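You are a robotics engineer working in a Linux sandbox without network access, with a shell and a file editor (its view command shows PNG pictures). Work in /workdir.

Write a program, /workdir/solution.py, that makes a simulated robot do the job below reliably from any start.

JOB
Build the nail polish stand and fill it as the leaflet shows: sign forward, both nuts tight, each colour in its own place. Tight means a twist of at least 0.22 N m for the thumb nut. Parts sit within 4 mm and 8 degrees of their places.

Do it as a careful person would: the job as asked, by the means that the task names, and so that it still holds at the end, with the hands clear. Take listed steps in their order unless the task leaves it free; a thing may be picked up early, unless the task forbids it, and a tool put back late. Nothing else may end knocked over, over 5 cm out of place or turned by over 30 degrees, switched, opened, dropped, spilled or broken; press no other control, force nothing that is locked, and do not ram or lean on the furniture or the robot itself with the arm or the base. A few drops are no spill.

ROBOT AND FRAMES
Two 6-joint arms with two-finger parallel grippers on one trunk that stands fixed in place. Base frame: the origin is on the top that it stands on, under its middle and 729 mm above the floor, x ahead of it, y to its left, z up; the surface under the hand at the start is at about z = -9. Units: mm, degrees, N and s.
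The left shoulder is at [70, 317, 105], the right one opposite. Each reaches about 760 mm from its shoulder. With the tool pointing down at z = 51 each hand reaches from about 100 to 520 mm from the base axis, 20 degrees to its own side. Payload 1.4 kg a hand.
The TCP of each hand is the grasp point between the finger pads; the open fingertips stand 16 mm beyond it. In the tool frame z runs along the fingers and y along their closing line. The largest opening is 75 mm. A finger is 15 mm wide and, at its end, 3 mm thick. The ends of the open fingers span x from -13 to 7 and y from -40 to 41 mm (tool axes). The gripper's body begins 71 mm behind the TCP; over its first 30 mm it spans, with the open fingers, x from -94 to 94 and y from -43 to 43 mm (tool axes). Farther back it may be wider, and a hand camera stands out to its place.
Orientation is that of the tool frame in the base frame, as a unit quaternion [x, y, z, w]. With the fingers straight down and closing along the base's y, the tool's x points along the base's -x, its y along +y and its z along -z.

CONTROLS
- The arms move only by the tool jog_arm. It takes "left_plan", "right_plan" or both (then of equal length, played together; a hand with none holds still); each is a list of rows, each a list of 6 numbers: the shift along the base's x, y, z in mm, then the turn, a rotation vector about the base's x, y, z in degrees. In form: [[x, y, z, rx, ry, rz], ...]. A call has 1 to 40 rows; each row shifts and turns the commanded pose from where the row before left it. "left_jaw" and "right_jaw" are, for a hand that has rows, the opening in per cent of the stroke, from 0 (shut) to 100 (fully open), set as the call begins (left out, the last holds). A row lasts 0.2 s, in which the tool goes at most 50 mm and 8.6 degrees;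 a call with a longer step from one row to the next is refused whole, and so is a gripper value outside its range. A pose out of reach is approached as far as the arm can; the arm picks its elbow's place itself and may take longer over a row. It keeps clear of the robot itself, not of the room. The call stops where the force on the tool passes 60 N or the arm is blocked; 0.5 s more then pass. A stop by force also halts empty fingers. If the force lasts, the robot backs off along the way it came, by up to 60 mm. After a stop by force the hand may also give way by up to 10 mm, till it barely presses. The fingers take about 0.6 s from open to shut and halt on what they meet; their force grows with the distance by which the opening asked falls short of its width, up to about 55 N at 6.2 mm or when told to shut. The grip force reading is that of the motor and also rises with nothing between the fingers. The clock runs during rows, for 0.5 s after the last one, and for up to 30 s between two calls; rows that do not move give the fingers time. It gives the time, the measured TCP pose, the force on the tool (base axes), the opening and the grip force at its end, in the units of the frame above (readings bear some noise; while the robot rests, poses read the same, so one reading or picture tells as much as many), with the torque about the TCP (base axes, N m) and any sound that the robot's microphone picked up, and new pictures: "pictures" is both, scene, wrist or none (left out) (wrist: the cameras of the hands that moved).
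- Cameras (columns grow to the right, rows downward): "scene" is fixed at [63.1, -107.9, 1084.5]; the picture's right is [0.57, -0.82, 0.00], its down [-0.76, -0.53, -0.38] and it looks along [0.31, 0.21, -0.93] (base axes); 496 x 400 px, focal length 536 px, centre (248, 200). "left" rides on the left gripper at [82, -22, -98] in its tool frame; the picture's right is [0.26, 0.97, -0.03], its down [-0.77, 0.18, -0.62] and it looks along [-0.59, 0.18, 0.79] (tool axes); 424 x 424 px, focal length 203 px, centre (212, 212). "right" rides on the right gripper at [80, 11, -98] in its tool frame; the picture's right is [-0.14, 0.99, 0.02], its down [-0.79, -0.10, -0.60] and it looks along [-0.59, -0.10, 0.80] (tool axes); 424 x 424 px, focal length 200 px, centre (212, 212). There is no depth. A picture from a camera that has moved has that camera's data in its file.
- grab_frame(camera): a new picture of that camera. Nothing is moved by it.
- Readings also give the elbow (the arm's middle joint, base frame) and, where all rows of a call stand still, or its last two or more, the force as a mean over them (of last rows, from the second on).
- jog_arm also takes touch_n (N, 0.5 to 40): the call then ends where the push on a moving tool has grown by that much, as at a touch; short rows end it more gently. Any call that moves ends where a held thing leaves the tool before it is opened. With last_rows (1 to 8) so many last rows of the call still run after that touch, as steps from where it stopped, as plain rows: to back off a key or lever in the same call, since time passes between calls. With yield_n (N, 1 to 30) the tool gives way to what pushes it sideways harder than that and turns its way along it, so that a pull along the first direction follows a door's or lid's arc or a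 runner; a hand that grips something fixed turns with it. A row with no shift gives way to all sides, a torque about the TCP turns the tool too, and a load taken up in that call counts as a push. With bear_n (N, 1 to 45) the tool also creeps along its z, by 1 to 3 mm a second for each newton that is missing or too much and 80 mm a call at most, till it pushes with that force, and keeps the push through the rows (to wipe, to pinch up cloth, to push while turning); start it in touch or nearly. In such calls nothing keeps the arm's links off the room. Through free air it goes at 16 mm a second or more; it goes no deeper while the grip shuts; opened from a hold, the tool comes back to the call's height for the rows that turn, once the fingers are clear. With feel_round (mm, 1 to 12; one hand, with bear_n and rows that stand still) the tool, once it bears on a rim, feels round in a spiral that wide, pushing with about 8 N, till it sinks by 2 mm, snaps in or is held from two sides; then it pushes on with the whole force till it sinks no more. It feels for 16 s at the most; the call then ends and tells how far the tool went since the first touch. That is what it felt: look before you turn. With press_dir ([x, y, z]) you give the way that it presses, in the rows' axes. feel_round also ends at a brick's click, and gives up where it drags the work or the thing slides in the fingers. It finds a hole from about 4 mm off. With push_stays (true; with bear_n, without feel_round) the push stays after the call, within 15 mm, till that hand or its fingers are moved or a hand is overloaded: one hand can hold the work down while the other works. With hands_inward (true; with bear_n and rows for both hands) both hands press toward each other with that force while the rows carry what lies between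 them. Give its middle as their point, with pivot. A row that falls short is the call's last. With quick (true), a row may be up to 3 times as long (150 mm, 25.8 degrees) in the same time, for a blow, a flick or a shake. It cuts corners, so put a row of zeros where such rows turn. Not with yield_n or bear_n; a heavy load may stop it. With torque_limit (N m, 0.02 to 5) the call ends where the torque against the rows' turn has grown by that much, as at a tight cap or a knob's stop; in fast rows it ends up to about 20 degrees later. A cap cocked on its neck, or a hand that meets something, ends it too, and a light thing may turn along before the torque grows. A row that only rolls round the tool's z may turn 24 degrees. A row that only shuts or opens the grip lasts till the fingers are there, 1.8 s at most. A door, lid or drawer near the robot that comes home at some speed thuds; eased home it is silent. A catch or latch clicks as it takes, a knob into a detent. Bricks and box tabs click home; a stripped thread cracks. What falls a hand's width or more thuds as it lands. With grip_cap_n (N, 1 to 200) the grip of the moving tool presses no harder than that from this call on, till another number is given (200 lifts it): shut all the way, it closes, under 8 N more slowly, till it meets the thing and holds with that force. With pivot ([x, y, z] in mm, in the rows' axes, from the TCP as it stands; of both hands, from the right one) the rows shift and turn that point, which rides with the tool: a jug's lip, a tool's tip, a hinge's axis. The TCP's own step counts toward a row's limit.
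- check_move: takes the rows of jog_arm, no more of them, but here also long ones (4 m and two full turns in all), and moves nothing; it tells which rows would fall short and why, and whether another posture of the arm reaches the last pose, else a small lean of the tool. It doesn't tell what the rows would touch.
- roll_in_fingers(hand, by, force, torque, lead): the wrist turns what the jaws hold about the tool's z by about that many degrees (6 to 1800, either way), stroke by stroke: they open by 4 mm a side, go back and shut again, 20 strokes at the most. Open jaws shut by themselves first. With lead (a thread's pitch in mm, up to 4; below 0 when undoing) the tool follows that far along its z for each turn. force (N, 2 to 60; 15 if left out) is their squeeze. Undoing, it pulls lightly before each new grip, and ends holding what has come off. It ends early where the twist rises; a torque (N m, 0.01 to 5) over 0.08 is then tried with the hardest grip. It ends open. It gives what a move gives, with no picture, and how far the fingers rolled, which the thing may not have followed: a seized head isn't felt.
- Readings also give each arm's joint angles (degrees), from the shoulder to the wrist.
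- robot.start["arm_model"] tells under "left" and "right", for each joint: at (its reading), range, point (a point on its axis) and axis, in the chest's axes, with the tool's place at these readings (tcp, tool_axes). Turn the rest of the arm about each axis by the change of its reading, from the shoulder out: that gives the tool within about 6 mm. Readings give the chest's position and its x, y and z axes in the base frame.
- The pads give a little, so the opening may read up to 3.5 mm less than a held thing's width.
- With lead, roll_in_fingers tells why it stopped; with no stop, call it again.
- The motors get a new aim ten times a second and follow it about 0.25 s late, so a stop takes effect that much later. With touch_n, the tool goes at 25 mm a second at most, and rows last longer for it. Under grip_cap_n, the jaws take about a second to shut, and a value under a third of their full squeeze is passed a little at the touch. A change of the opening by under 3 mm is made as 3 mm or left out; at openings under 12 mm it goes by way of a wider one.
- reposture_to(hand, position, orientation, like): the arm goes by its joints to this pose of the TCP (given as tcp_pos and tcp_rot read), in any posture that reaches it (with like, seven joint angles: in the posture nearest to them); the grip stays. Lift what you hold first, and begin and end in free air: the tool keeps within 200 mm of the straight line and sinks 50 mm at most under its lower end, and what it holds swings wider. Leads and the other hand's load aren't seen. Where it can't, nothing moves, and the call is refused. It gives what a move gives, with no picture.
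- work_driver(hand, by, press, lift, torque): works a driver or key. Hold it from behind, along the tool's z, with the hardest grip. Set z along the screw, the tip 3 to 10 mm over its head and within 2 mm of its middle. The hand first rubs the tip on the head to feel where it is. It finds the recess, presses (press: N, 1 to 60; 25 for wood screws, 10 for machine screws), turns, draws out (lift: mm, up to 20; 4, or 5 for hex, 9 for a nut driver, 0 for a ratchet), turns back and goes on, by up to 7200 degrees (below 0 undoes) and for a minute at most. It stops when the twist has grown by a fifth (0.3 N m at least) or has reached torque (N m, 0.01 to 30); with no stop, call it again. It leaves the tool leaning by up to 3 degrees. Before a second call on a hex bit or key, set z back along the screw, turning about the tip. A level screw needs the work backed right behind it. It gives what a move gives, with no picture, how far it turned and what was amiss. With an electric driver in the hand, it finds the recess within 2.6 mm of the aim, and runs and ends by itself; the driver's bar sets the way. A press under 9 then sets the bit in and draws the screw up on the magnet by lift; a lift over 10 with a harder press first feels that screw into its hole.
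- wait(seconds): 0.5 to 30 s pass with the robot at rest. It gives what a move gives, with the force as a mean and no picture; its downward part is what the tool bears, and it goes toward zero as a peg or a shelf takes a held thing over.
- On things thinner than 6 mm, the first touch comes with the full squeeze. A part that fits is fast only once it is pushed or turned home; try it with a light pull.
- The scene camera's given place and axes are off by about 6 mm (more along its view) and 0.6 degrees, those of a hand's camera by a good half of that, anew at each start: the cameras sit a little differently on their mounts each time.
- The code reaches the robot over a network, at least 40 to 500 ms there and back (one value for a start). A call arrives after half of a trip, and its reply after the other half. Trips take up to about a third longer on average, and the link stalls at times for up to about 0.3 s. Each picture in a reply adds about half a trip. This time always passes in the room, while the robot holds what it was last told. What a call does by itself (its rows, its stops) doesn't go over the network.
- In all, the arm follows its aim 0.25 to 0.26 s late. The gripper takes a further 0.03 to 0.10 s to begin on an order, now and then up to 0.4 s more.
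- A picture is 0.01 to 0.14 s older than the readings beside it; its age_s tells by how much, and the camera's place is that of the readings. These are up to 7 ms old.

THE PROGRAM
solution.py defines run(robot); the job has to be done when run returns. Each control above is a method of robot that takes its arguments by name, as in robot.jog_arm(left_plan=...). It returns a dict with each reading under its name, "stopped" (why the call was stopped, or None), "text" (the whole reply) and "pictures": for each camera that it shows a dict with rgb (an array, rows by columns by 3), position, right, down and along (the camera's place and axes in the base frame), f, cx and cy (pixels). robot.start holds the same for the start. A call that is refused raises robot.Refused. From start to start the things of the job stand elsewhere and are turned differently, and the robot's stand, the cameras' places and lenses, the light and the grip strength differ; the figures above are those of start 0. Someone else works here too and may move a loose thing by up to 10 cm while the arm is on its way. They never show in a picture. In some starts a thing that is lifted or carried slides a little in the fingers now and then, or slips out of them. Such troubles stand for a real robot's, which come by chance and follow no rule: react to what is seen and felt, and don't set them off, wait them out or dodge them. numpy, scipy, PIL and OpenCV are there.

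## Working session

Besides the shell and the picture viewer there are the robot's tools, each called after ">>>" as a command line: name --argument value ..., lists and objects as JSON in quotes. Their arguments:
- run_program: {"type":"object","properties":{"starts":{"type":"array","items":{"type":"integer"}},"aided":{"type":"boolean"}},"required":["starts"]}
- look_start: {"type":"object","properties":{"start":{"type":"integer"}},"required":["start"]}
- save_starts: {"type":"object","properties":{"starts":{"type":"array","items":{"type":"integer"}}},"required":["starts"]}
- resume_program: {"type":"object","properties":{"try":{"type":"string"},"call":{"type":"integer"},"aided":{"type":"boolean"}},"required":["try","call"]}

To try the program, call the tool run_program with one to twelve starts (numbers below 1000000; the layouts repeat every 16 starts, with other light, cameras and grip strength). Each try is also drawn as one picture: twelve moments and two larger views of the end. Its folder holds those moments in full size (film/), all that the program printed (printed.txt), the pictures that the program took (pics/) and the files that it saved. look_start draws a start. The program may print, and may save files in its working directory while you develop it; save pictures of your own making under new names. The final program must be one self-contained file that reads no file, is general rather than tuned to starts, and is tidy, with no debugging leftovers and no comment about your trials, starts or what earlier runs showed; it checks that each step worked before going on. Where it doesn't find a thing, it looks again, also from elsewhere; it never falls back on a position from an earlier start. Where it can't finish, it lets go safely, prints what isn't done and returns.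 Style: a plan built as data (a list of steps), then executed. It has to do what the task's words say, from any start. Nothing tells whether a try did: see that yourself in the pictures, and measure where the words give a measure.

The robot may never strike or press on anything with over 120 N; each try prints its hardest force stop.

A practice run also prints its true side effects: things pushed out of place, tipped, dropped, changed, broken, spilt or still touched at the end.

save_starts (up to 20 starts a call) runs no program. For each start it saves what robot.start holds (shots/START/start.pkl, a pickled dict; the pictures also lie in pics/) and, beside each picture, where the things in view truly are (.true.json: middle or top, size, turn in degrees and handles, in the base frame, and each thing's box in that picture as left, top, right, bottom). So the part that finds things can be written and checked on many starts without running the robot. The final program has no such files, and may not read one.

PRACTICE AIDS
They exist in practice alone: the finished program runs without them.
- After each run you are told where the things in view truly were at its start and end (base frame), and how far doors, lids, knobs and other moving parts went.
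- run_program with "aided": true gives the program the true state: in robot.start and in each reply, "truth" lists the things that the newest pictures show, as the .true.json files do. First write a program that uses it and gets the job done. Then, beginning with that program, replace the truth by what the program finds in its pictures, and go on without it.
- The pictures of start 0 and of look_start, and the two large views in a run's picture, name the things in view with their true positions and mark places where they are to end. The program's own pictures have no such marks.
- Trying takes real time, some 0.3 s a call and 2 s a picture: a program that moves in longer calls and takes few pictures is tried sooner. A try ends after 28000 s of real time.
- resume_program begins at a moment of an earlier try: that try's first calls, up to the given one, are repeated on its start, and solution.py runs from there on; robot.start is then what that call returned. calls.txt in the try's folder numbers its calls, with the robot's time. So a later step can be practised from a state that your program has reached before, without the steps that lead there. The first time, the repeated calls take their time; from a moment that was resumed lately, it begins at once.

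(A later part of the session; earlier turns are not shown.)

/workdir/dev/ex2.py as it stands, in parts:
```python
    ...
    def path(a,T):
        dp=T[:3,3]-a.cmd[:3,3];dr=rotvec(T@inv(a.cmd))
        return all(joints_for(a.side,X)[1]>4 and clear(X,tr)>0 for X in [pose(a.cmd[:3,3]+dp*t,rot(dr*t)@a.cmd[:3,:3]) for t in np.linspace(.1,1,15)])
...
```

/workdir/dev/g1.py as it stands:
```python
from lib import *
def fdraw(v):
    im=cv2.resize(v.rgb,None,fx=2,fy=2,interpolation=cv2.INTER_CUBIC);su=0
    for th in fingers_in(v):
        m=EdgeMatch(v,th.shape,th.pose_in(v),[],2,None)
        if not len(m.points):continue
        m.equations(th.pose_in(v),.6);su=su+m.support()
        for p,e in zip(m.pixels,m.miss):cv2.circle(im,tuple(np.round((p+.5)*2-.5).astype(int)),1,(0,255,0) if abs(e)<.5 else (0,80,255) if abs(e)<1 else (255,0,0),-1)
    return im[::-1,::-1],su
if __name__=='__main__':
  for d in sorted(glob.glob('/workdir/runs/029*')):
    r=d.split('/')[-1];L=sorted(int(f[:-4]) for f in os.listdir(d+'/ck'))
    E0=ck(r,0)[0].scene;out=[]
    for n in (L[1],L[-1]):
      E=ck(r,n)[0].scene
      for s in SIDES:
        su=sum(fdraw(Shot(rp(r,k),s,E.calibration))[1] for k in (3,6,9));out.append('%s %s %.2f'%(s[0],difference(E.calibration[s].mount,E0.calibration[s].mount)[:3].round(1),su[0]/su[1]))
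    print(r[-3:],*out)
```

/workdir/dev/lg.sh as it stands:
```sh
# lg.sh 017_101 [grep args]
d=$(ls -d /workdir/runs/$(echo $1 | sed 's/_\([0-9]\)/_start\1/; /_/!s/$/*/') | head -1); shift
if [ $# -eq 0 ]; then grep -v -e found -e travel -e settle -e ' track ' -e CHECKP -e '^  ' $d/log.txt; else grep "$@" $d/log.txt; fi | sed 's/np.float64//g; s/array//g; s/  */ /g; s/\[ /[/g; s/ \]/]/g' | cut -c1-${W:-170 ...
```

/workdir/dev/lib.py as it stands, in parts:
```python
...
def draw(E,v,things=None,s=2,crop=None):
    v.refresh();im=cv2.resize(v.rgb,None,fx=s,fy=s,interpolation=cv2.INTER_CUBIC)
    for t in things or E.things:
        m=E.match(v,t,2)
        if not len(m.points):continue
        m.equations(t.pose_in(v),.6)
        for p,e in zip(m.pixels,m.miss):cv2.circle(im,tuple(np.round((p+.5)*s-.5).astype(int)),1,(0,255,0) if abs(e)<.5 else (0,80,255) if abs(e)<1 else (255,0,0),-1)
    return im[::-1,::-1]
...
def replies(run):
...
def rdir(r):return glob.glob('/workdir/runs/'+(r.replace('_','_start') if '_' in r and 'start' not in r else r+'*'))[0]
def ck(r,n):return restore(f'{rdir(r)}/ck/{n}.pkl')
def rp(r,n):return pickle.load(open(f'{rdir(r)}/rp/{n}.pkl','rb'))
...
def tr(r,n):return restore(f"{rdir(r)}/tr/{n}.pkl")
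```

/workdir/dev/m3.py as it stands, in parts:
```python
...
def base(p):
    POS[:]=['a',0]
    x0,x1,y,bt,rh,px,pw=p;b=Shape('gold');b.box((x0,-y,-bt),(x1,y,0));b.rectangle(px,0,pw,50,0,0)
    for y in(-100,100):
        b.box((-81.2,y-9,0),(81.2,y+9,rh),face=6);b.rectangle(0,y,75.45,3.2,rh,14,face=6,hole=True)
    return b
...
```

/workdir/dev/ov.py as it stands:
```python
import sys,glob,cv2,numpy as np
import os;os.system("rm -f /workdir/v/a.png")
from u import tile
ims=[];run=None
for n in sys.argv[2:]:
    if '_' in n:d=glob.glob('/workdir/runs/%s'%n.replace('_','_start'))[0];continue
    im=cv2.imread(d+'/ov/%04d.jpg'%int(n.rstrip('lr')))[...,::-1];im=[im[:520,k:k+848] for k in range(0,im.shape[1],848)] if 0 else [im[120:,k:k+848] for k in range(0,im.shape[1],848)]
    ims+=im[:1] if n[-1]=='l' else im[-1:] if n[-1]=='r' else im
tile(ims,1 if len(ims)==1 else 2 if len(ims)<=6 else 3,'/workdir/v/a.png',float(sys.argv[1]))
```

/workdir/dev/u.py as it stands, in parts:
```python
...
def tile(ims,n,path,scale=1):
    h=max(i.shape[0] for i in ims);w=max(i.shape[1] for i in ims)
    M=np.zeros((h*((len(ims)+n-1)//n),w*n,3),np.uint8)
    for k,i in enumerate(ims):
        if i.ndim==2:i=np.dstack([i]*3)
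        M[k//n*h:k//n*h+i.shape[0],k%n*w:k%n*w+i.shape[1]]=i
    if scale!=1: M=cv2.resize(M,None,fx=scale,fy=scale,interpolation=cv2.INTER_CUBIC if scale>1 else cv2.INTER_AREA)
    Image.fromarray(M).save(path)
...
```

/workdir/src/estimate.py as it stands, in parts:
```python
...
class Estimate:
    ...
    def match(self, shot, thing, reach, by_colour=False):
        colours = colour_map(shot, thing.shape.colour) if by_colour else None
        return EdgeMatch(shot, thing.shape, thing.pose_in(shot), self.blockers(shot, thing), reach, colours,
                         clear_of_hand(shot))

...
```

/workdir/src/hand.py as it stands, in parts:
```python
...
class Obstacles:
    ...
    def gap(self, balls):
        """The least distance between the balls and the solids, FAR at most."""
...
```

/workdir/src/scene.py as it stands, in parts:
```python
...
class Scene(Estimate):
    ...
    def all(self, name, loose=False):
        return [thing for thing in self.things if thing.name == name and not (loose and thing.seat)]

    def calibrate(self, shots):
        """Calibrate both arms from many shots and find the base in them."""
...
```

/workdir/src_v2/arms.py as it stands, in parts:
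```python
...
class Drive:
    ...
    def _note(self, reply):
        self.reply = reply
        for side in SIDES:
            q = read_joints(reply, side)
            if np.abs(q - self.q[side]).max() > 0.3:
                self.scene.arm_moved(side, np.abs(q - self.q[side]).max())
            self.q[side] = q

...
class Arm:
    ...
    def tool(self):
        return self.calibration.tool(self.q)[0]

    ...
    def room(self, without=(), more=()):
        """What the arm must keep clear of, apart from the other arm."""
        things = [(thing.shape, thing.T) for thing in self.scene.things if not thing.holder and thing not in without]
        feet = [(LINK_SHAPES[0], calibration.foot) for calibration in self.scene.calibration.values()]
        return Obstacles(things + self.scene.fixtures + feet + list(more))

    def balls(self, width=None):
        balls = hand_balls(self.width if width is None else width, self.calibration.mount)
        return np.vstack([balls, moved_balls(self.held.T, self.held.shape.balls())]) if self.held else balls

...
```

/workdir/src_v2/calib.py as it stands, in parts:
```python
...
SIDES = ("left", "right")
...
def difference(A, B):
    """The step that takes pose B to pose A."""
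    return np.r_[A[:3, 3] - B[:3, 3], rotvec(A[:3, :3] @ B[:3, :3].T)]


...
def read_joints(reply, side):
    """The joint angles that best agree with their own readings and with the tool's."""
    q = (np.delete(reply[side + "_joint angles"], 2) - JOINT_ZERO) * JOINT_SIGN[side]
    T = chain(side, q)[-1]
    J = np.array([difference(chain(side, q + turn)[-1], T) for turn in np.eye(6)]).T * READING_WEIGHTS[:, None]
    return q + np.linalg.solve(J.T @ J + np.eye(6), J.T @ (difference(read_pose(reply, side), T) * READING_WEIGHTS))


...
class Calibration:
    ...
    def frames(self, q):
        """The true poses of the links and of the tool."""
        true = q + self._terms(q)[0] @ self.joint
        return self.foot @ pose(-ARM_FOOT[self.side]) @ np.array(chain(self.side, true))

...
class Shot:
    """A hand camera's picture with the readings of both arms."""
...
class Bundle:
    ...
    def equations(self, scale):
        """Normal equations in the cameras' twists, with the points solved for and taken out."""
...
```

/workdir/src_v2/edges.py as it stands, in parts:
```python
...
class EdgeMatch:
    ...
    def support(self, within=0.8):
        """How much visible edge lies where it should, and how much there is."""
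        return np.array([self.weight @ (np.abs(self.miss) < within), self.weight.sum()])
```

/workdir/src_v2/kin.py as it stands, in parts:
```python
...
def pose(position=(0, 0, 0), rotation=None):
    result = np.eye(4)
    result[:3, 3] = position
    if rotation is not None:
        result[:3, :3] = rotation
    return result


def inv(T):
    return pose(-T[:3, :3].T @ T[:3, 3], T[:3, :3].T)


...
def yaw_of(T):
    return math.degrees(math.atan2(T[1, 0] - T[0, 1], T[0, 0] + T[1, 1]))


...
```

```bash
cd /workdir; W=120 sh dev/lg.sh 029_141 -e hops -e peck -e home -e FAIL -e SLIP -e LOST -e released -e gripped | sed -E 's/(peck \[[^]]*\] \[[^]]*\]) \[([^ ]* [^ ]*).*\]/\1 \2/' | head -100
```

```text
21 104 hops [('left', (6.7), ([67., 0., 118.]), ([0. , -0.5 , -0.87]), ([0., -100., -0.])), ('left', (4.7), ([67., 0., 1
27 121 gripped 15.00 57.10 [-0.19 0.14 -0.48 0.16 -0.1 -0.02]
34 143 peck [-1.49 3.14 -5.19] [0.51 0.3 -0.21] 0. 0. 4.00
35 150 home [2.74 3.12] [-1.67 2.41 2.93 -0.22 -0.21 -0.08]
36 155 home [1.99 3.4] [-0.34 2.37 2.69 -0.04 -0.58 0.22]
37 161 home [2.11 2.87] [-0.24 2.31 2.49 -0.14 -0.34 0.2]
40 168 released [-1.32 1.99 2.06 -2.75 -0.32 -0.39]
46 184 gripped 5.10 57.00 [-0.09 -0.07 -0.12 -0.1 0.2 -0.29]
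51 196 SLIP [2.4 0.2 8.54 -0.2 0.32 0.09]
51 196 FAILED the side slipped in the fingers
51 196 hops [('left', (1.3), ([65.51, -0.17, 123.75]), ([0.43, -0. , -0.9]), ([0., 100., 0.]))]
55 203 peck [-0.03 1.06 1.62] [0.19 -0.45 -0.16] 0. 0. 4.00
56 205 peck [-0.6 -0.32 1.64] [-0.03 -0.18 -0.18] 0.18 -0.64 5.50
57 208 peck [-1.29 -0.57 1.64] [-0.18 0.41 -0.05] 0.38 -0.46 7.00
58 211 peck [-0.48 -0.8 1.31] [-0.27 0.56 0.1] 0.71 -0.2 8.50
59 214 peck [-1.75 -0.85 1.5] [-0.39 0.99 0.06] 0.79 0.07 9
60 217 peck [-0.13 -0.35 1.31] [-0.27 0.73 -0.08] 1.23 0.45 9
61 220 peck [-1.38 -0.27 1.69] [-0.39 1.32 -0.15] 1.25 0.56 9
62 223 peck [-0.64 0.36 1.33] [-0.05 0.63 0.17] 1.63 0.74 9
63 226 SLIP [-1.54 0. -1.67 0.12 15.15 0.09]
63 226 FAILED the side slipped in the fingers
64 228 hops [('left', (1.2), ([65.42, -0.18, 121.48]), ([0.65, -0. , -0.76]), ([-0., 100., 0.]))]
68 234 peck [-1.36 -0.56 1.46] [-0.05 -0.13 -0.1] 0. 0. 4.00
69 237 peck [1.51 0.23 1.35] [0.02 -0.48 -0.02] 0.74 0.55 5.50
70 240 peck [-0.28 0.14 1.36] [-0.09 -0.16 0.04] 0.2 0.32 7.00
71 242 peck [-0.18 0.57 1.11] [-0.2 0.56 0.05] 0.29 0.3 8.50
72 245 peck [-0.22 -0.54 1.21] [-0.33 0.84 -0.16] 0.39 0.15 9
73 248 peck [-1.81 -1.04 1.48] [-0.42 0.87 -0.] 0.41 0.32 9
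74 251 peck [0.4 -0.15 1.11] [-0.37 0.51 0.05] 0.86 0.75 9
75 254 peck [0.7 0.38 1.17] [-0.06 0.37 -0.12] 0.74 0.77 9
76 257 peck [-0.36 -1.14 1.17] [-0.25 0.65 -0.21] 0.56 0.61 9
77 260 SLIP [-1.25 0.06 -1.58 0.21 15.58 -0.07]
77 260 FAILED the side slipped in the fingers
79 265 hops [('left', (1.3), ([66.03, -0.24, 119.56]), ([0.83, 0. , -0.56]), ([0., 100., 0.]))]
83 272 peck [-0.1 -0.57 1.12] [0.1 -1.04 -0.18] 0. 0. 4.00
84 274 peck [1.08 0.69 1.09] [0.32 -0.43 -0.11] -0.02 0.36 5.50
85 277 peck [-0.66 -0.44 1.18] [-0.09 0.11 0.18] -0.37 0.01 7.00
86 280 peck [-1.41 -1.34 1.64] [-0.43 0.6 -0.17] -0.2 0.18 8.50
87 284 peck [0.68 0.52 1.22] [0.08 0.02 0.13] 0.11 0.67 9
88 287 peck [0.04 -1.77 1.33] [-0.16 -0.01 0.05] -0.05 0.47 9
89 292 peck [0.49 -0.76 1.16] [-0.37 -0.11 0.05] -0.18 0.99 9
90 295 peck [1.25 0.56 1.16] [-0.07 -0.11 0.15] -0.38 1.17 9
91 298 peck [0.89 -0.78 1.4] [-0.08 -0.75 0.18] -0.7 0.92 9
92 302 peck [1.13 0.19 1.06] [0.08 -0.38 -0.07] -1.02 1.09 9
92 302 FAILED the side does not go in
93 304 hops [('left', (1.4), ([67.48, -0.15, 118.49]), ([0.93, 0. , -0.38]), ([-0., 100., 0.]))]
97 311 peck [2.83 -1.13 1.42] [-0.07 -1.29 -0.11] 0. 0. 4.00
98 314 peck [1.18 -0.2 1.6] [0.1 -1.08 0.05] -1.89 0.28 5.50
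99 316 peck [1.07 0.04 1.66] [-0.03 -0.59 0.28] -2.35 0.25 7.00
100 319 peck [1.74 -0.45 1.58] [0.11 -0.78 -0.17] -2.65 0.16 8.50
101 322 peck [0.73 -0.17 1.33] [0.04 -0.78 -0.11] -3.19 0.17 9
102 325 peck [1.07 -0.39 1.33] [0.06 -0.71 0.14] -3.42 0.17 9
103 328 peck [1.18 -0.83 1.45] [-0.04 -0.78 -0.02] -3.76 0.21 9
104 331 peck [-2.54 2.72 -5.98] [0.67 0.1 0.62] -4.16 0.37 9
105 336 home [0.46 2.04] [2.34 2.92 1.22 0.65 -0.48 0.75]
108 340 released [-1.62 3.86 1.19 0.16 -0.04 1.]
112 352 FAILED the side does not sit right
112 352 hops [('left', (4.5), ([67., 0., 115.]), ([0.42, 0. , -0.91]), ([0., 100., 0.]))]
117 361 gripped 5.10 57.00 [0.58 -0.53 -1.03 -0.1 0.21 -0.12]
124 376 peck [-0.22 1.52 -1.51] [0.08 -0.16 -0.47] 0. 0. 4.00
125 379 peck [-0.57 -1.18 -1.64] [0.2 0.09 0.3] 0.36 -0.89 4.00
126 381 peck [-0.6 -1.72 -1.43] [-0.11 -0.18 0.1] 0.47 -0.4 4.00
127 384 peck [-0.45 -1.03 -1.41] [0.05 0.08 0.17] 0.52 0.14 4.00
128 386 peck [0.58 -0.96 -1.38] [-0.18 -0.07 0.03] 0.58 0.47 4.00
129 389 peck [-0.84 0.24 -1.48] [-0.27 0.06 -0.45] 0.34 0.71 4.00
130 391 peck [-0.25 -0.13 -1.42] [-0.12 -0.22 -0.2] 0.61 0.7 4.00
131 394 peck [-1.13 1.7 -1.47] [0.11 0.4 0.3] 0.67 0.75 4.00
132 396 peck [-0.12 -0.82 -1.36] [0.03 -0.18 0.04] 1.12 0.34 4.00
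133 399 peck [0.12 -0.18 -1.32] [0.06 -0.07 -0.11] 1.1 0.58 4.00
133 399 FAILED the side does not go in
134 401 hops [('left', (1.3), ([65.98, -0.13, 117.61]), ([0.44, -0. , -0.9]), ([0., 100., 0.]))]
138 407 peck [-0.54 0.57 -1.33] [-0. -0.06 -0.26] 0. 0. 4.00
139 410 peck [-1.21 -0.04 -1.18] [-0.05 0.14 0.13] 0.41 -0.27 4.00
140 412 peck [-0.64 -0.08 -1.15] [0.01 -0.09 0.1] 0.86 -0.14 4.00
141 415 peck [0.03 0.22 -1.19] [0.19 -0.14 -0.17] 1.04 -0.07 4.00
142 417 peck [0.2 0.18 -1.] [-0.03 0.02 -0.28] 1.05 -0.13 4.00
143 420 peck [0.32 -0.64 -1.03] [0.02 -0.17 0.05] 1. -0.2 4.00
144 422 peck [-0.07 -0.57 -1.07] [0.06 -0.16 0.02] 0.87 -0.04 4.00
145 425 peck [-0.08 -0.73 -0.95] [-0.16 0.19 0.01] 0.85 0.13 4.00
146 427 peck [-0.34 -0.77 -0.93] [-0.02 0.03 0.09] 0.81 0.35 4.00
147 430 peck [-0.97 -0.6 -0.85] [-0. 0.19 0.05] 0.86 0.6 4.00
147 430 FAILED the side does not go in
152 439 peck [-1.86 -0.25 -0.77] [-0.24 1.56 -0.05] 0. 0. 4.00
153 441 peck [1.14 -0.62 -0.74] [0.12 -0.61 -0.13] 1.09 0.44 4.00
154 444 peck [0.59 0.62 -2.29] [-0.06 -0.13 -0.08] 0.6 0.56 4.00
155 448 home [-0.49 -0.41] [-0.45 0.22 -0.45 0.11 -0. 0.11]
158 454 released [0.24 1.34 -0.68 0.09 0.16 -0.01]
```

```bash
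cd /workdir/dev && python ov.py 0.85 029_141 34 56; awk '{print $1, $4/($5+1)}' ../runs/029_start141/stand.txt | awk 'NR%6==0{printf "%s:%.2f ",$1,$2}'; W=100 sh lg.sh 029_141 -e found -e search| head -5
```

```text
32:0.59 40:0.60 53:0.54 59:0.62 66:0.59 72:0.60 79:0.62 86:0.61 92:0.64 99:0.65 105:0.56 119:0.66 127:0.73 133:0.76 140:0.67 146:0.75 153:0.73 13 45 found side [137.04 -11.95 -16.25] [0.14 0.03 90.1] 0.88
13 45 found side [198.05 -12.27 -16.33] [5.19 5.22 89.66] 0.90
13 45 found sign [199.45 -456. -6.2] [-0.23 0.13 -14.31] 0.94
13 45 found shelf [59.69 -438.22 -6.49] [-0.02 -0.7 0.06] 0.98
13 45 found shelf [118.94 -454.57 -6.72] [0.02 -0.13 -2.82] 0.97
```

View /workdir/v/a.png

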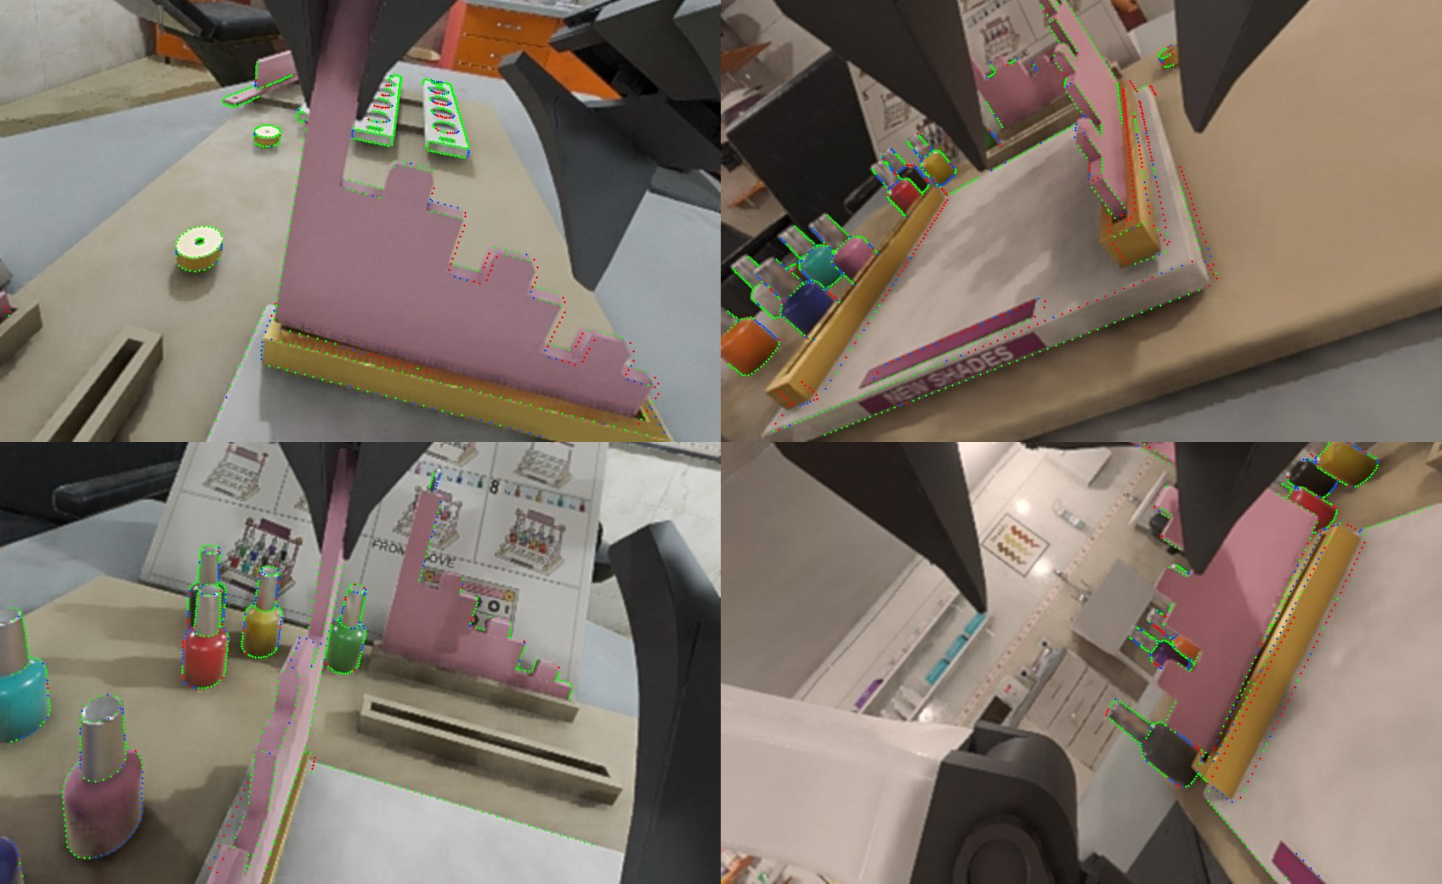

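```bash
cd /workdir/dev && head -14 ../runs/029_start141/stand.txt | tr '\n' ';'; W=130 sh lg.sh 029_141 -v -e found | sed -n 5,50p | grep -v settle; cat > g3.py <<'EOF'
from lib import *
r=sys.argv[1]
for n in sorted(int(f[:-4]) for f in os.listdir(rdir(r)+'/tr'))[int(sys.argv[2]):int(sys.argv[3])]:
    E=tr(r,n)[0];i=E.base.index;print(n,difference(inv(E.bench)@E.base.T,pose()).round(2),np.sqrt(np.diag(E.covariance)[i:i+6]).round(2))
EOF
python g3.py 029_141 0 12
```

```text
0 0 stand 0.00 0.00;21 104 stand 50.62 83.62;23 114 stand 35.84 48.09;25 118 stand 29.00 44.00;29 124 stand 10.00 18.00;32 134 stand 313.50 532.97;33 138 stand 289.35 501.00;34 143 stand 286.01 485.87;35 150 stand 301.67 496.79;36 155 stand 274.92 496.05;37 161 stand 271.03 494.08;40 168 stand 307.47 511.39;42 176 stand 69.91 127.87;44 181 stand 66.74 78.74;14 70 travel left [50.89 -9.75 32.22 -46.66 10.95 -92.23] 2
16 76 travel right [-9.94 -27.72 6.17 -13.93 0.28 0.38] 2
17 77 travel left [67.51 18.61 -15.52 -10.49 -2.75 110.52] 2
18 83 travel left [50.76 13.32 9.73 -51.62 -3.91 -62.41] 2
20 96 travel right [71.81 53.82 -28.45 -103.99 21.26 -32.94] 3
21 104 track bottle [-0.82 0.06 -0.02 -0.02 0.18 -0.44] 0.76 213.72
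21 104 track bottle [-0.82 4.39 0.11 1.78 -4.63 0.83] 0.75 213.33
21 104 CHECKPOINT cpu 28
21 104 STEP fit the left side
21 104 hops [('left', (6.7), ([67., 0., 118.]), ([0. , -0.5 , -0.87]), ([0., -100., -0.])), ('left', (4.7), ([67., 0., 115.]), ([0
22 112 travel left [2.06 -11.05 15.49 -31.13 6.41 12.92] 2
23 114 track side [-0.32 -0.17 0.02 0.06 -0.06 -0.03] 0.93 165.58
25 118 track side [-0.1 0.04 0.12 -0.18 -0.11 -0.31] 0.88 185.90
27 121 gripped 15.00 57.10 [-0.19 0.14 -0.48 0.16 -0.1 -0.02]
29 124 track side [-0.13 0.12 -0.22 -0.15 -0.19 -0.2] 0.93 213.88
29 124 travel left [-19.43 2.32 3.88 -20.95 -24.74 -50.37] 3
30 129 travel right [71.25 4.78 25.38 -76.73 -7.92 -52.48] 3
32 134 track side [0.46 -0.63 -2.17 0.32 -0.34 0.23] 0.63 290.08
33 138 track side [1.03 -0.31 -0.06 -0.02 1.03 -0.34] 0.68 293.53
34 143 track side [0.08 0.01 0.09 -0.04 0.13 -0.05] 0.74 268.40
34 143 peck [-1.49 3.14 -5.19] [0.51 0.3 -0.21] [0. 0. 0. 0. 0. 0.] 4.00
35 150 track side [-0.29 -0.15 -0.06 0.05 -0.36 0.03] 0.73 246.35
35 150 home [2.74 3.12] [-1.67 2.41 2.93 -0.22 -0.21 -0.08]
36 155 track side [-0.34 0.48 0.09 -0.13 -0.12 -0.12] 0.65 242.52
36 155 home [1.99 3.4] [-0.34 2.37 2.69 -0.04 -0.58 0.22]
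37 161 track side [0.4 -0.34 -0.74 0.23 0.22 -0.08] 0.68 244.66
37 161 home [2.11 2.87] [-0.24 2.31 2.49 -0.14 -0.34 0.2]
40 168 track side [-1.23 1.96 2.09 -2.71 -0.25 -0.28] 0.82 320.08
40 168 released [-1.32 1.99 2.06 -2.75 -0.32 -0.39]
41 172 travel left [-31.03 -2.79 0.32 -14.62 15.7 45.37] 2
42 176 track side [-0.89 -0.72 -0.14 0.27 -0.14 0.29] 0.91 145.71
44 181 track side [1.17 0.39 -0.21 0.05 -0.45 -0.16] 0.88 157.49
46 184 gripped 5.10 57.00 [-0.09 -0.07 -0.12 -0.1 0.2 -0.29]
48 187 track side [2.41 0.25 1.71 -0.29 0.67 -0.11] 0.80 122.95
48 187 travel left [11.96 -17.44 20.83 -26.2 0.91 4.3] 2
49 190 travel right [60.89 40.36 -19.12 -78.7 58.3 -20.18] 2
51 196 track side [0.74 0.3 5.33 0.14 -0.1 0.17] 0.84 218.92
51 196 SLIP [2.4 0.2 8.54 -0.2 0.32 0.09]
21 [-0. -0. -0. -0.  0. -0.] [0.01 0.01 0.01 0.01 0.01 0.01]
23 [-0. -0. -0. -0.  0. -0.] [0.01 0.01 0.01 0.01 0.01 0.01]
25 [ 0. -0. -0. -0.  0. -0.] [0.01 0.01 0.01 0.01 0.01 0.01]
29 [ 0. -0. -0. -0.  0. -0.] [0.01 0.01 0.01 0.01 0.01 0.01]
32 [ 0. -0. -0. -0.  0. -0.] [0.01 0.01 0.01 0.01 0.01 0.01]
33 [ 0. -0. -0.  0.  0.  0.] [0.01 0.01 0.01 0.01 0.01 0.01]
34 [ 0. -0. -0.  0.  0.  0.] [0.2  0.2  0.01 0.01 0.01 0.08]
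35 [ 0.02  0.09 -0.    0.    0.    0.02] [0.23 0.23 0.01 0.01 0.01 0.09]
36 [ 0.03  0.07 -0.    0.    0.    0.03] [0.23 0.24 0.01 0.01 0.01 0.09]
37 [ 0.03  0.15 -0.    0.    0.    0.03] [0.23 0.24 0.01 0.01 0.01 0.09]
40 [-0.06  0.09 -0.    0.    0.    0.03] [0.23 0.24 0.01 0.01 0.01 0.09]
42 [ 0.    0.2  -0.    0.    0.    0.05] [0.12 0.14 0.01 0.01 0.01 0.05]
```

```bash
cd /workdir/dev && cat > g4.py <<'EOF'
from g1 import *
def survey_shots(r):
    w=ck(r,0)[0];E=w.scene;S=[]
    for n in range(1,15):
        if os.path.exists(rdir(r)+'/rp/%d.pkl'%n) and len(S)<24:
            d=rp(r,n);w.drive._note(d);S+=[Shot(d,s,E.calibration) for s in SIDES]
    E.calibrate(S);return w,E,S
if __name__=='__main__':
  for r in sys.argv[1:]:
    w,E,S=survey_shots(r);o=[]
    for k,v in enumerate(S):
        m=E.match(v,E.base,2)
        if len(m.points)>20:m.equations(E.base.T,.6);su=m.support();o.append((k,round(su[0]/su[1],2),round(su[1])))
    print(r,[tuple(map(float,x)) for x in o],E.base.T[:3,3],yaw_of(E.base.T))
  tile([draw(E,S[k],s=1.5) for k,_,_ in sorted(o,key=lambda x:-x[2])[:4]],2,'/workdir/v/a.png',1)
EOF
python g4.py 029_142 029_141
```

```text
029_142 [(4.0, 0.98, 72.0), (8.0, 0.98, 105.0), (12.0, 0.99, 165.0), (13.0, 0.78, 153.0), (14.0, 0.96, 19.0), (15.0, 0.98, 137.0), (16.0, 1.0, 291.0), (18.0, 0.98, 176.0), (19.0, 0.9, 176.0), (20.0, 1.0, 21.0), (21.0, 0.85, 38.0), (22.0, 0.97, 163.0), (23.0, 0.97, 282.0)] [261.68 243.37  20.25] 12.296827777058832
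029_141 [(8.0, 0.97, 212.0), (10.0, 0.93, 78.0), (12.0, 0.99, 256.0), (13.0, 0.83, 144.0), (14.0, 1.0, 95.0), (15.0, 0.99, 115.0), (16.0, 0.97, 236.0), (18.0, 1.0, 240.0), (19.0, 0.99, 205.0), (20.0, 0.94, 57.0), (21.0, 0.91, 61.0), (22.0, 0.99, 316.0), (23.0, 0.99, 240.0)] [252.69 240.11  24.05] 14.12177397093225
```

View /workdir/v/a.png

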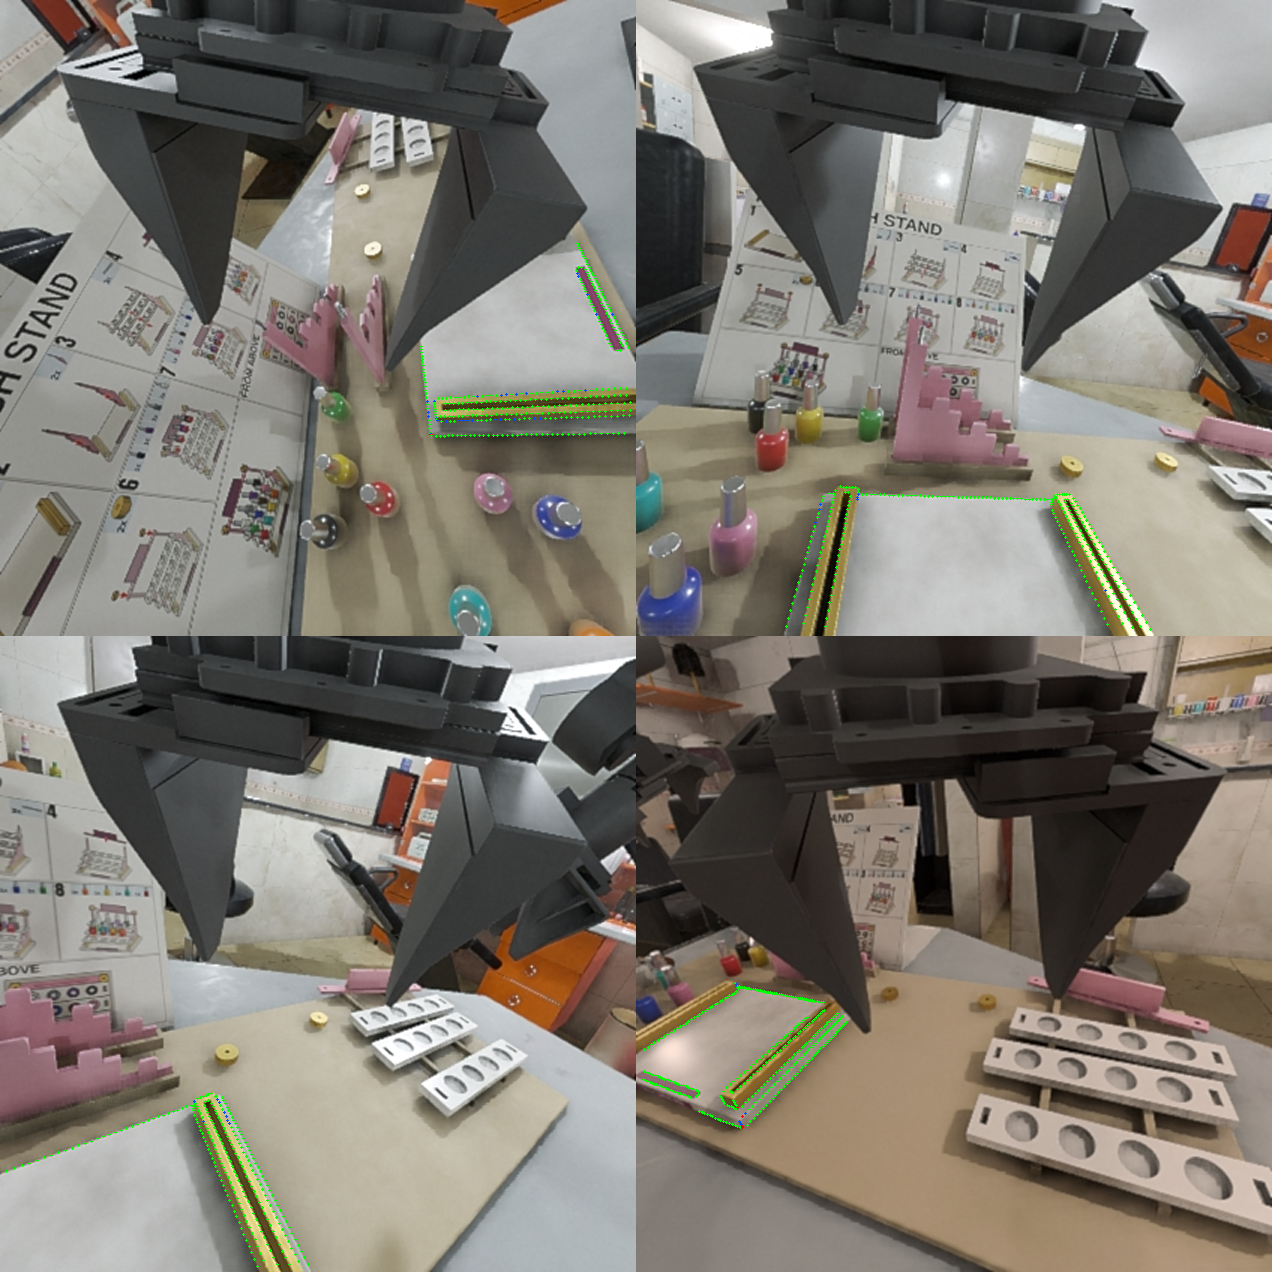

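```bash
cd /workdir/dev && cat > g5.py <<'EOF'
from lib import *
for r in sys.argv[1:]:
  L=sorted(int(f[:-4]) for f in os.listdir(rdir(r)+'/tr'))
  print(r,*[(n,(inv(E.bench)@E.calibration['left'].foot)[:3,3].round(1).tolist()) for n in L[:5:2]+[L[len(L)//2],L[-1]] for E in [tr(r,n)[0]]])
EOF
python g5.py 029_141 029_142 029_143 029_133 029_129; grep "found sh" ../runs/029_start141/log.txt | head -1; python -c "
from lib import *
E=tr('029_141',32)[0];print((inv(E.bench)@E.all('shelf')[0].T)[:3,3])"
```

```text
029_141 (21, [-182.5, 111.5, 82.3]) (25, [-183.6, 110.8, 82.5]) (32, [-183.8, 110.8, 82.7]) (91, [-184.6, 109.2, 81.5]) (158, [-184.3, 109.4, 81.0])
029_142 (14, [-179.1, 98.0, 83.8]) (20, [-179.1, 98.0, 83.9]) (24, [-179.8, 98.0, 83.5]) (132, [-179.7, 98.4, 83.3]) (221, [-179.4, 98.8, 83.3])
029_143 (14, [-280.6, 124.8, 84.5]) (22, [-281.4, 124.7, 84.4]) (26, [-280.9, 125.2, 85.3]) (103, [-281.1, 125.6, 84.7]) (195, [-281.0, 125.6, 84.5])
029_133 (14, [-309.5, 138.2, 86.7]) (21, [-309.6, 138.2, 86.2]) (25, [-309.9, 139.6, 86.5]) (40, [-309.9, 139.2, 87.2]) (69, [-309.4, 137.9, 89.1])
029_129 (14, [-264.5, 190.7, 85.0]) (22, [-265.1, 190.8, 85.1]) (26, [-264.3, 191.5, 83.1]) (402, [-264.9, 191.7, 83.6]) (612, [-265.0, 191.6, 83.8])
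13 45 found shelf [  59.69 -438.22   -6.49] [-0.02 -0.7   0.06] 0.98
[  60.64 -433.44   -5.54]
```

```bash
cd /workdir; cat > dev/lp.sh <<'EOF'
# lp.sh RUN from to : compact log
W=${W:-150} sh /workdir/dev/lg.sh $1 -e hops -e peck -e home -e FAIL -e SLIP -e LOST -e released -e gripped -e STAND -e "set down" -e search -e ">>" $4 $5 $6 $7 $8 $9| awk -v a=$2 -v b=$3 '$1>=a&&$1<=b' | sed -E 's/(peck \[[^]]*\] \[[^]]*\]) \[([^ ]* [^ ]*).*\]/\1 \2/; s/(\.[0-9])[0-9]/\1/g; s/^([0-9]+) [0-9]+/\1/'
EOF
sh dev/lg.sh 029_142 STEP | head -8 | tail -2;  W=260 sh dev/lp.sh 029_142 125 999
```

```text
109 316 STEP fit the back shelf
129 370 STEP fit the sign
125 peck [0.6 0.4 -3.3 0.5 0.4 -3.6] [0.1 -0.0 -0.0] 0. 0. 4.0
126 home [0.2 -0.0 -0.0] [0.4 0.6 0.0 0.0 0.0 -0.0]
129 released [0.4 -0.2 -0.0 0.0 0.2 0.0]
129 hops [('left', (7.8), ([0., 50., 29.]), ([0. , -0.7, -0.7]), ([-8.1, -407.9, -6.2])), ('left', (7.2), ([0., -50., 29.]), ([0. , -0.6, -0.7]), ([67., -0., 146.]))]
137 gripped 4.3 53.4 [0.0 0.4 -2.6 0.1 -0.0 0.0]
143 set down [-0.7 -0.8 1.1 -0.1 -0.5 -0.1]
146 released [-0.5 -0.0 0.5 0.6 -0.2 0.1]
146 FAILED the right arm has no free way
146 hops [('right', (9.0), ([0., -50., 29.]), ([0. , 0.8, -0.5]), ([67., -0., 146.]))]
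153 gripped 4.3 53.0 [0.6 1.0 -0.5 -0.0 -0.0 -0.0]
158 SLIP [3.5 1.1 -6.2 0.5 0.2 0.8]
158 FAILED the sign slipped in the fingers
158 hops [('right', (4.3), ([1.0, -42.7, 28.9]), ([-0.0, 0.8, -0.5]), ([67., 0., 146.]))]
160 LOST sign [0. 0. 0. 0. 0. 0.] 0.6 151.9
160 FAILED the sign is not seen in the hand
160 hops [('right', (4.3), ([1.0, -42.8, 29.0]), ([-0.0, 0.8, -0.5]), ([67., 0., 146.]))]
165 peck [7.0 -0.1 -7.6 10.6 -0.1 -8.6] [0.0 -1.4 -1.0] 0. 0. 4.0
166 peck [1.6 1.4 0.9 1.3 1.3 4.5] [1.2 -0.9 0.0] -5.4 -1.0 5.5
167 peck [-2.9 1.1 -3.2 -6.7 1.0 0.3] [1.1 -0.3 1.0] -5.8 -1.7 7.0
168 peck [-0.7 1.0 0.9 -0.6 1.0 4.4] [1.2 -0.8 -0.0] -4.3 -1.7 7.0
169 peck [0.5 3.3 1.3 -1.0 3.2 6.0] [1.6 -1.1 0.4] -4.1 -2. 8.5
170 peck [-0.6 0.3 1.1 -1.4 0.2 5.5] [1.3 -0.3 0.2] -3.8 -2.9 9
171 peck [-0.1 -0.7 1.3 0.6 -0.7 4.4] [1.1 -1.0 -0.2] -3.4 -2.9 9
172 peck [6.3 -0.4 -0.3 9.3 -0.4 2.8] [1.1 -1. -0.8] -3.6 -2.7 9
173 peck [-3.2 2.3 -1.9 -5.9 2.2 0.8] [0.8 -0.0 0.7] -5.9 -3.1 9.0
174 peck [-3.6 2.0 -1.9 -6.3 1.9 0.8] [0.8 -0.2 0.7] -4.4 -3.5 9.0
174 FAILED the sign does not go in
175 hops [('right', (3.9), ([0.2, -48.5, 28.0]), ([-0. , 0.8, -0.5]), ([67., 0., 146.]))]
180 peck [2.9 0.3 1.6 3.8 0.3 4.5] [1.1 -1.3 -0.2] 0. 0. 4.0
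181 peck [1.6 6.2 1.6 -0.1 6.2 5.6] [1.5 -1.3 0.5] -2.0 -0.6 5.5
182 peck [-0.1 1.2 1.0 -0.6 1.1 4.3] [1.0 -0.1 0.1] -1.7 -3.0 7.0
183 peck [0.4 -0.3 1.2 -0.5 -0.4 6.0] [1.7 -1.4 0.2] -1.6 -3.4 8.5
184 peck [1.0 1.5 1.4 1.4 1.5 6.4] [1.7 -1.1 -0.1] -1.6 -3.2 9
185 peck [1.2 0.7 1.3 1.5 0.7 4.9] [1.2 -0.8 -0.0] -1.8 -3.8 9
186 peck [-1.2 1.6 1.1 -2.1 1.5 4.0] [1.0 -0.8 0.2] -2.2 -4.1 9
187 peck [-0.4 -0.4 1.3 0.3 -0.4 3.5] [0.8 -0.9 -0.2] -1.6 -4.4 9
188 peck [0.4 1.0 1.2 0.4 0.9 5.2] [1.2 -0.4 -0.0] -1.6 -4.3 9
189 peck [0.8 -0.2 1.3 1.3 -0.2 3.4] [0.7 -0.5 -0.1] -1.6 -4.6 9
189 FAILED the sign does not go in
190 hops [('right', (3.9), ([0.1, -51.3, 28.2]), ([0.0, 0.8, -0.5]), ([67., 0., 146.]))]
195 peck [-0.4 4.4 1.6 -2.2 4.3 6.5] [1.7 -1.2 0.5] 0. 0. 4.0
196 peck [4.0 2.4 1.9 5.7 2.3 6.4] [1.6 -1.2 -0.5] 1.4 -2.5 5.5
197 peck [-0.7 1.5 1.4 -1.4 1.4 5.1] [1.3 -0.9 0.2] -0.2 -3.8 7.0
198 peck [0.6 -0.6 1.5 1.1 -0.7 6.2] [1.5 -0.7 -0.1] 0.2 -4.1 8.5
199 peck [2.0 0.4 1.7 1.7 0.3 6.3] [1.6 -1.0 0.0] -0.1 -4.0 9
200 peck [0.3 -0.2 1.5 0.3 -0.3 5.9] [1.4 -0.4 0.] -0.6 -4.2 9
201 peck [-0.7 1.8 1.5 -1.1 1.7 4.9] [1.2 -0.8 0.1] -0.7 -4.2 9
202 peck [0.6 3.0 1.7 0.2 3. 5.4] [1.2 -0.6 0.1] -0.3 -4.7 9
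203 peck [1.5 -0.3 1.5 0.9 -0.3 5.4] [1.3 -0.4 0.1] -0.3 -5.6 9
204 peck [-1.5 0.8 1.2 -1.4 0.8 4.2] [0.9 -0.5 -0.0] -0.6 -5.5 9
204 FAILED the sign does not go in
205 hops [('right', (3.8), ([-0.5, -51.5, 28.2]), ([0. , 0.8, -0.5]), ([67., 0., 146.]))]
208 FAILED the stand is not where it was
215 STAND [-0.3 0.0 0.0 0. 0. -0.1] [(0.952707449941684), (0.940350804256887), (0.834717991452185), (0.51949931343086), (0.3545071472446523), (0.2568306953008492), (0.840236773534263), (0.4891684420713754), (0.423628755366511), (0.423961426447
218 set down [1.2 -1.4 0.5 0.5 1.4 -0.8]
221 released [1.6 -0.6 0.2 0.5 0.6 -0.8]
```

```bash
cd /workdir && sh dev/lg.sh 029_143 -e STEP | tr '\n' ';' | cut -c1-900; echo; W=130 sh dev/lp.sh 029_143 150 230 -e settle -e found -e travel | head -70
```

```text
0 0 STEP find the parts;13 46 STEP fit the left side;50 156 STEP fit the right side;54 168 STEP fit the right side;85 264 STEP read the colours from the leaflet;89 284 STEP fit the front shelf;108 332 STEP fit the middle shelf;125 372 STEP fit the back shelf;147 427 STEP fit the sign;164 469 STEP check that the sign faces forward;166 476 STEP put on the left nut;173 492 STEP put on the left nut;180 507 STEP put on the left nut;181 512 STEP put on the left nut;195 540 STEP put on the left nut;202 548 STEP put on the left nut;284 650 STEP put on the left nut;407 801 STEP take the hands clear;

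150 settle [0.3 -1.4 4.8 -0.2 -0.5 -0.2]
151 settle [0.0 -0.3 2.0 -0.0 -0.1 0.1]
152 gripped 4.4 49.8 [0.2 -0.1 1.9 -0.0 -0.2 0.2]
155 travel right [49.1 32.8 -44.8 -34.5 22.4 22.3] 3
156 travel left [-48.1 -27.4 14.4 -39.9 23.9 28.8] 2
160 peck [-0.9 -0.9 -8.2 -0.8 -0.9 -10.9] [-0.6 1.0 -0.0] 0. 0. 4.0
161 home [0.2 1.9 1.9] [0.3 0.1 1.0 0.4 -0.2 -0.2]
164 released [0.4 0.0 0.1 -0.0 0.1 -0.2]
165 travel left [-50.9 -7.2 3.6 -41. 44.2 18.2] 2
166 hops [('left', (3.6), ([-4.6, 0. , 19.9]), ([0.4, 0. , -0.9]), ([67., 100., 157.]))]
166 travel left [-59.1 24.6 1.1 -42.0 17.6 43.9] 3
167 settle [0.5 15.7 44.9 -1.7 0.1 5.7]
168 settle [-2.6 15.9 33.9 -0.3 0.0 5.]
169 settle [-7.0 15.6 29.0 0.0 0.8 3.7]
170 settle [-7.2 16.2 25.9 0.4 0.5 3.5]
171 settle [-8.7 15.4 22.7 0.5 0.7 3.0]
172 settle [-9.9 17.3 17.4 1.3 1.2 2.6]
173 FAILED the left hand does not get there
173 hops [('left', (3.8), ([-3.7, 0. , 20.3]), ([0.3, 0. , -0.9]), ([67., 100., 157.]))]
173 travel left [-54.8 25.0 0.3 -44.1 -6.2 -16.6] 3
174 settle [-6.9 10.5 17.5 4.3 2.0 1.9]
175 settle [-9.8 14.1 6.2 4.1 2.6 1.9]
176 settle [-10.1 14.4 6.4 3.8 2.3 1.1]
177 settle [-11.3 15.1 3.5 3.8 2.6 0.8]
178 settle [-11.5 15.7 1.9 3.9 2.6 0.6]
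179 settle [-12.5 16.5 -1.3 3.8 2.8 0.2]
180 FAILED the left hand does not get there
180 hops [('left', (3.9), ([-6.3, 0. , 19.0]), ([0.5, 0. , -0.8]), ([67., 100., 157.]))]
180 travel left [-37.3 47.9 -32.3 -48.5 -10.7 -16.4] 4
181 >> left hand out of reach, approached as far as the arm can: row 14 (row 14: the arm can't take that pose from this postur
181 LOST nut [0. 0. 0. 0. 0. 0.] 0.6 0.0
181 FAILED a nut is not where it was
181 search nut [212.3 -160.3]
182 >> left hand out of reach, approached as far as the arm can: row 1 (row 1: the arm can't take that pose from this posture;
183 >> left hand out of reach, approached as far as the arm can: row 1 (row 1: the arm can't take that pose from this posture;
183 travel right [29.1 38.5 -37.5 -14.3 7.3 101.0] 2
184 >> right hand out of reach, approached as far as the arm can: row 19 (row 19: the arm would meet the other arm; short by 1
185 >> right hand out of reach, approached as far as the arm can: row 9 (row 9: joint 4 at its end (1 is at the shoulder); sho
185 travel left [-21.4 40.5 -28.6 -29.7 -22.6 67.4] 3
186 >> left hand out of reach, approached as far as the arm can: row 1 (row 1: the arm can't take that pose from this posture;
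187 >> left hand out of reach, approached as far as the arm can: row 2 (row 2: the arm can't take that pose from this posture;
187 travel right [33.0 -8.3 41.0 -84.9 -12.2 -27.9] 2
188 >> right hand out of reach, approached as far as the arm can: row 1 (row 1: joint 4 at its end (1 is at the shoulder); sho
189 >> left hand out of reach, approached as far as the arm can: row 1 (row 1: the arm can't take that pose from this posture;
190 >> left hand out of reach, approached as far as the arm can: row 1 (row 1: the arm can't take that pose from this posture;
191 >> left hand out of reach, approached as far as the arm can: row 1 (row 1: the arm can't take that pose from this posture;
191 travel right [35.2 25.7 2.3 -67.6 0.8 68.4] 4
192 >> right hand out of reach, approached as far as the arm can: row 1 (row 1: joint 4 at its end (1 is at the shoulder); sho
193 >> right hand out of reach, approached as far as the arm can: row 1 (row 1: joint 4 at its end (1 is at the shoulder); sho
193 travel left [-44.3 43.1 -27.7 -42.5 -5.6 -104.7] 2
194 >> left hand out of reach, approached as far as the arm can: row 1 (row 1: the arm can't take that pose from this posture;
194 found nut [213.1 -159.9 -16.8] [-0.0 -0.0 1.] 0.7
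194 hops [('left', (5.1), ([-4.6, 0. , 19.9]), ([0.4, 0. , -0.9]), ([67., 100., 157.]))]
194 travel left [-60.2 34.7 -15.1 -17.5 23.8 93.1] 3
195 >> left hand out of reach, approached as far as the arm can: row 1 (row 1: the arm can't take that pose from this posture;
195 LOST nut [0. 0. 0. 0. 0. 0.] 0.6 0.0
195 FAILED a nut is not where it was
195 search nut [9.6 -178.8]
196 >> left hand out of reach, approached as far as the arm can: row 1 (row 1: the arm can't take that pose from this posture;
196 travel right [54.0 -18.1 34.0 -30.8 -0.9 108.6] 2
197 >> right hand out of reach, approached as far as the arm can: row 1 (row 1: joint 4 at its end (1 is at the shoulder); sho
198 >> right hand out of reach, approached as far as the arm can: row 1 (row 1: joint 4 at its end (1 is at the shoulder); sho
198 travel left [-73.1 37.5 -31.3 -6.1 19.8 0.1] 2
199 >> left hand out of reach, approached as far as the arm can: row 1 (row 1: the arm can't take that pose from this posture;
200 >> left hand out of reach, approached as far as the arm can: row 1 (row 1: the arm can't take that pose from this posture;
201 >> left hand out of reach, approached as far as the arm can: row 1 (row 1: the arm can't take that pose from this posture;
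202 >> left hand out of reach, approached as far as the arm can: row 1 (row 1: the arm can't take that pose from this posture;
202 FAILED the right arm has no free way
202 search nut [9.6 -178.8]
203 >> left hand out of reach, approached as far as the arm can: row 1 (row 1: the arm can't take that pose from this posture;
```

```bash
cd /workdir/dev && python - <<'EOF'
from lib import *
R=replies('029_start143')
for n in (166,167,168,172,174,179,180,181):
    d=R[n];print(n,np.round(read_joints(d,'left'),1),d['left_force'],d['left_torque'],np.round(read_joints(d,'right')))
w=ck('029_143',166)[0];E=w.scene;a=w.arms[0]
q=np.array([-59.1,24.6,1.1,-42.0,17.6,43.9]);T=a.calibration.tool(q)[0];print((inv(E.bench)@T).round(2)[:3],(inv(E.bench)@T@a.calibration.mount)[:3,3],a.gap(q,a.room(),a.balls(45)))
print([(inv(E.bench)@F)[:3,3].round() for F in a.calibration.frames(q)])
print([(inv(E.bench)@t.T)[:3,3].round() for t in E.all('nut')])
EOF
grep -A22 '^#181 ' ../runs/029_start143/replies.txt | grep -i reach | cut -c1-500; python ov.py 0.7 029_143 167 174
```

```text
166 [-47.2  -3.4 -10.2 -31.7  42.2  22.4] [0.5, -0.3, 1.5] [-0.01, 0.05, -0.01] [-10. -29.   6. -15.  -0.   0.]
167 [-57.8  20.   -2.  -34.1  18.1  48.7] [0.3, 0.1, 0.7] [-0.01, 0.01, 0.01] [-10. -29.   6. -15.  -0.   0.]
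168 [-58.4  20.8  -0.7 -35.1  18.8  48.4] [-0.1, 1.3, -0.2] [0.01, 0.0, -0.04] [-10. -29.   6. -15.  -0.   0.]
172 [-59.   21.8   1.4 -36.7  18.   46.7] [0.6, -1.2, 1.4] [0.06, 0.04, 0.03] [-10. -29.   6. -15.  -0.   0.]
174 [-54.9  24.5  -2.9 -37.2  -4.9 -14.6] [-0.8, 0.4, 1.6] [0.0, 0.02, 0.05] [-10. -29.   6. -15.  -0.   0.]
179 [-54.8  23.6   2.8 -41.7  -6.4 -16.3] [0.3, 1.8, -0.1] [-0.01, 0.01, -0.03] [-10. -29.   6. -15.  -0.   0.]
180 [-54.7  23.5   2.5 -41.7  -6.3 -16.3] [1.1, -0.7, 0.4] [0.0, 0.02, -0.01] [-10. -29.   6. -15.  -0.   0.]
181 [-36.9  47.  -72.2 -24.6  -7.6 -18.6] [1.5, -1.1, 0.3] [-0.02, 0.06, -0.05] [-10. -29.   6. -15.  -0.   0.]
[[  -0.91    0.01    0.42    4.93]
 [   0.      1.     -0.01 -178.52]
 [  -0.42   -0.     -0.91   30.18]] [-109.55 -186.91   79.11] 17.66706562403429
[array([-281.,  126.,   85.]), array([-268.,  110.,   85.]), array([-200.,   25.,  325.]), array([ -41., -162.,  270.]), array([ -26., -178.,  199.]), array([ -26., -178.,  199.]), array([   5., -179.,   30.])]
[array([ 212., -160.,  -16.]), array([  10., -179.,  -16.])]
left hand out of reach, approached as far as the arm can: row 14 (row 14: the arm can't take that pose from this posture; short by 32.0 mm and 3.0 degrees)
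```

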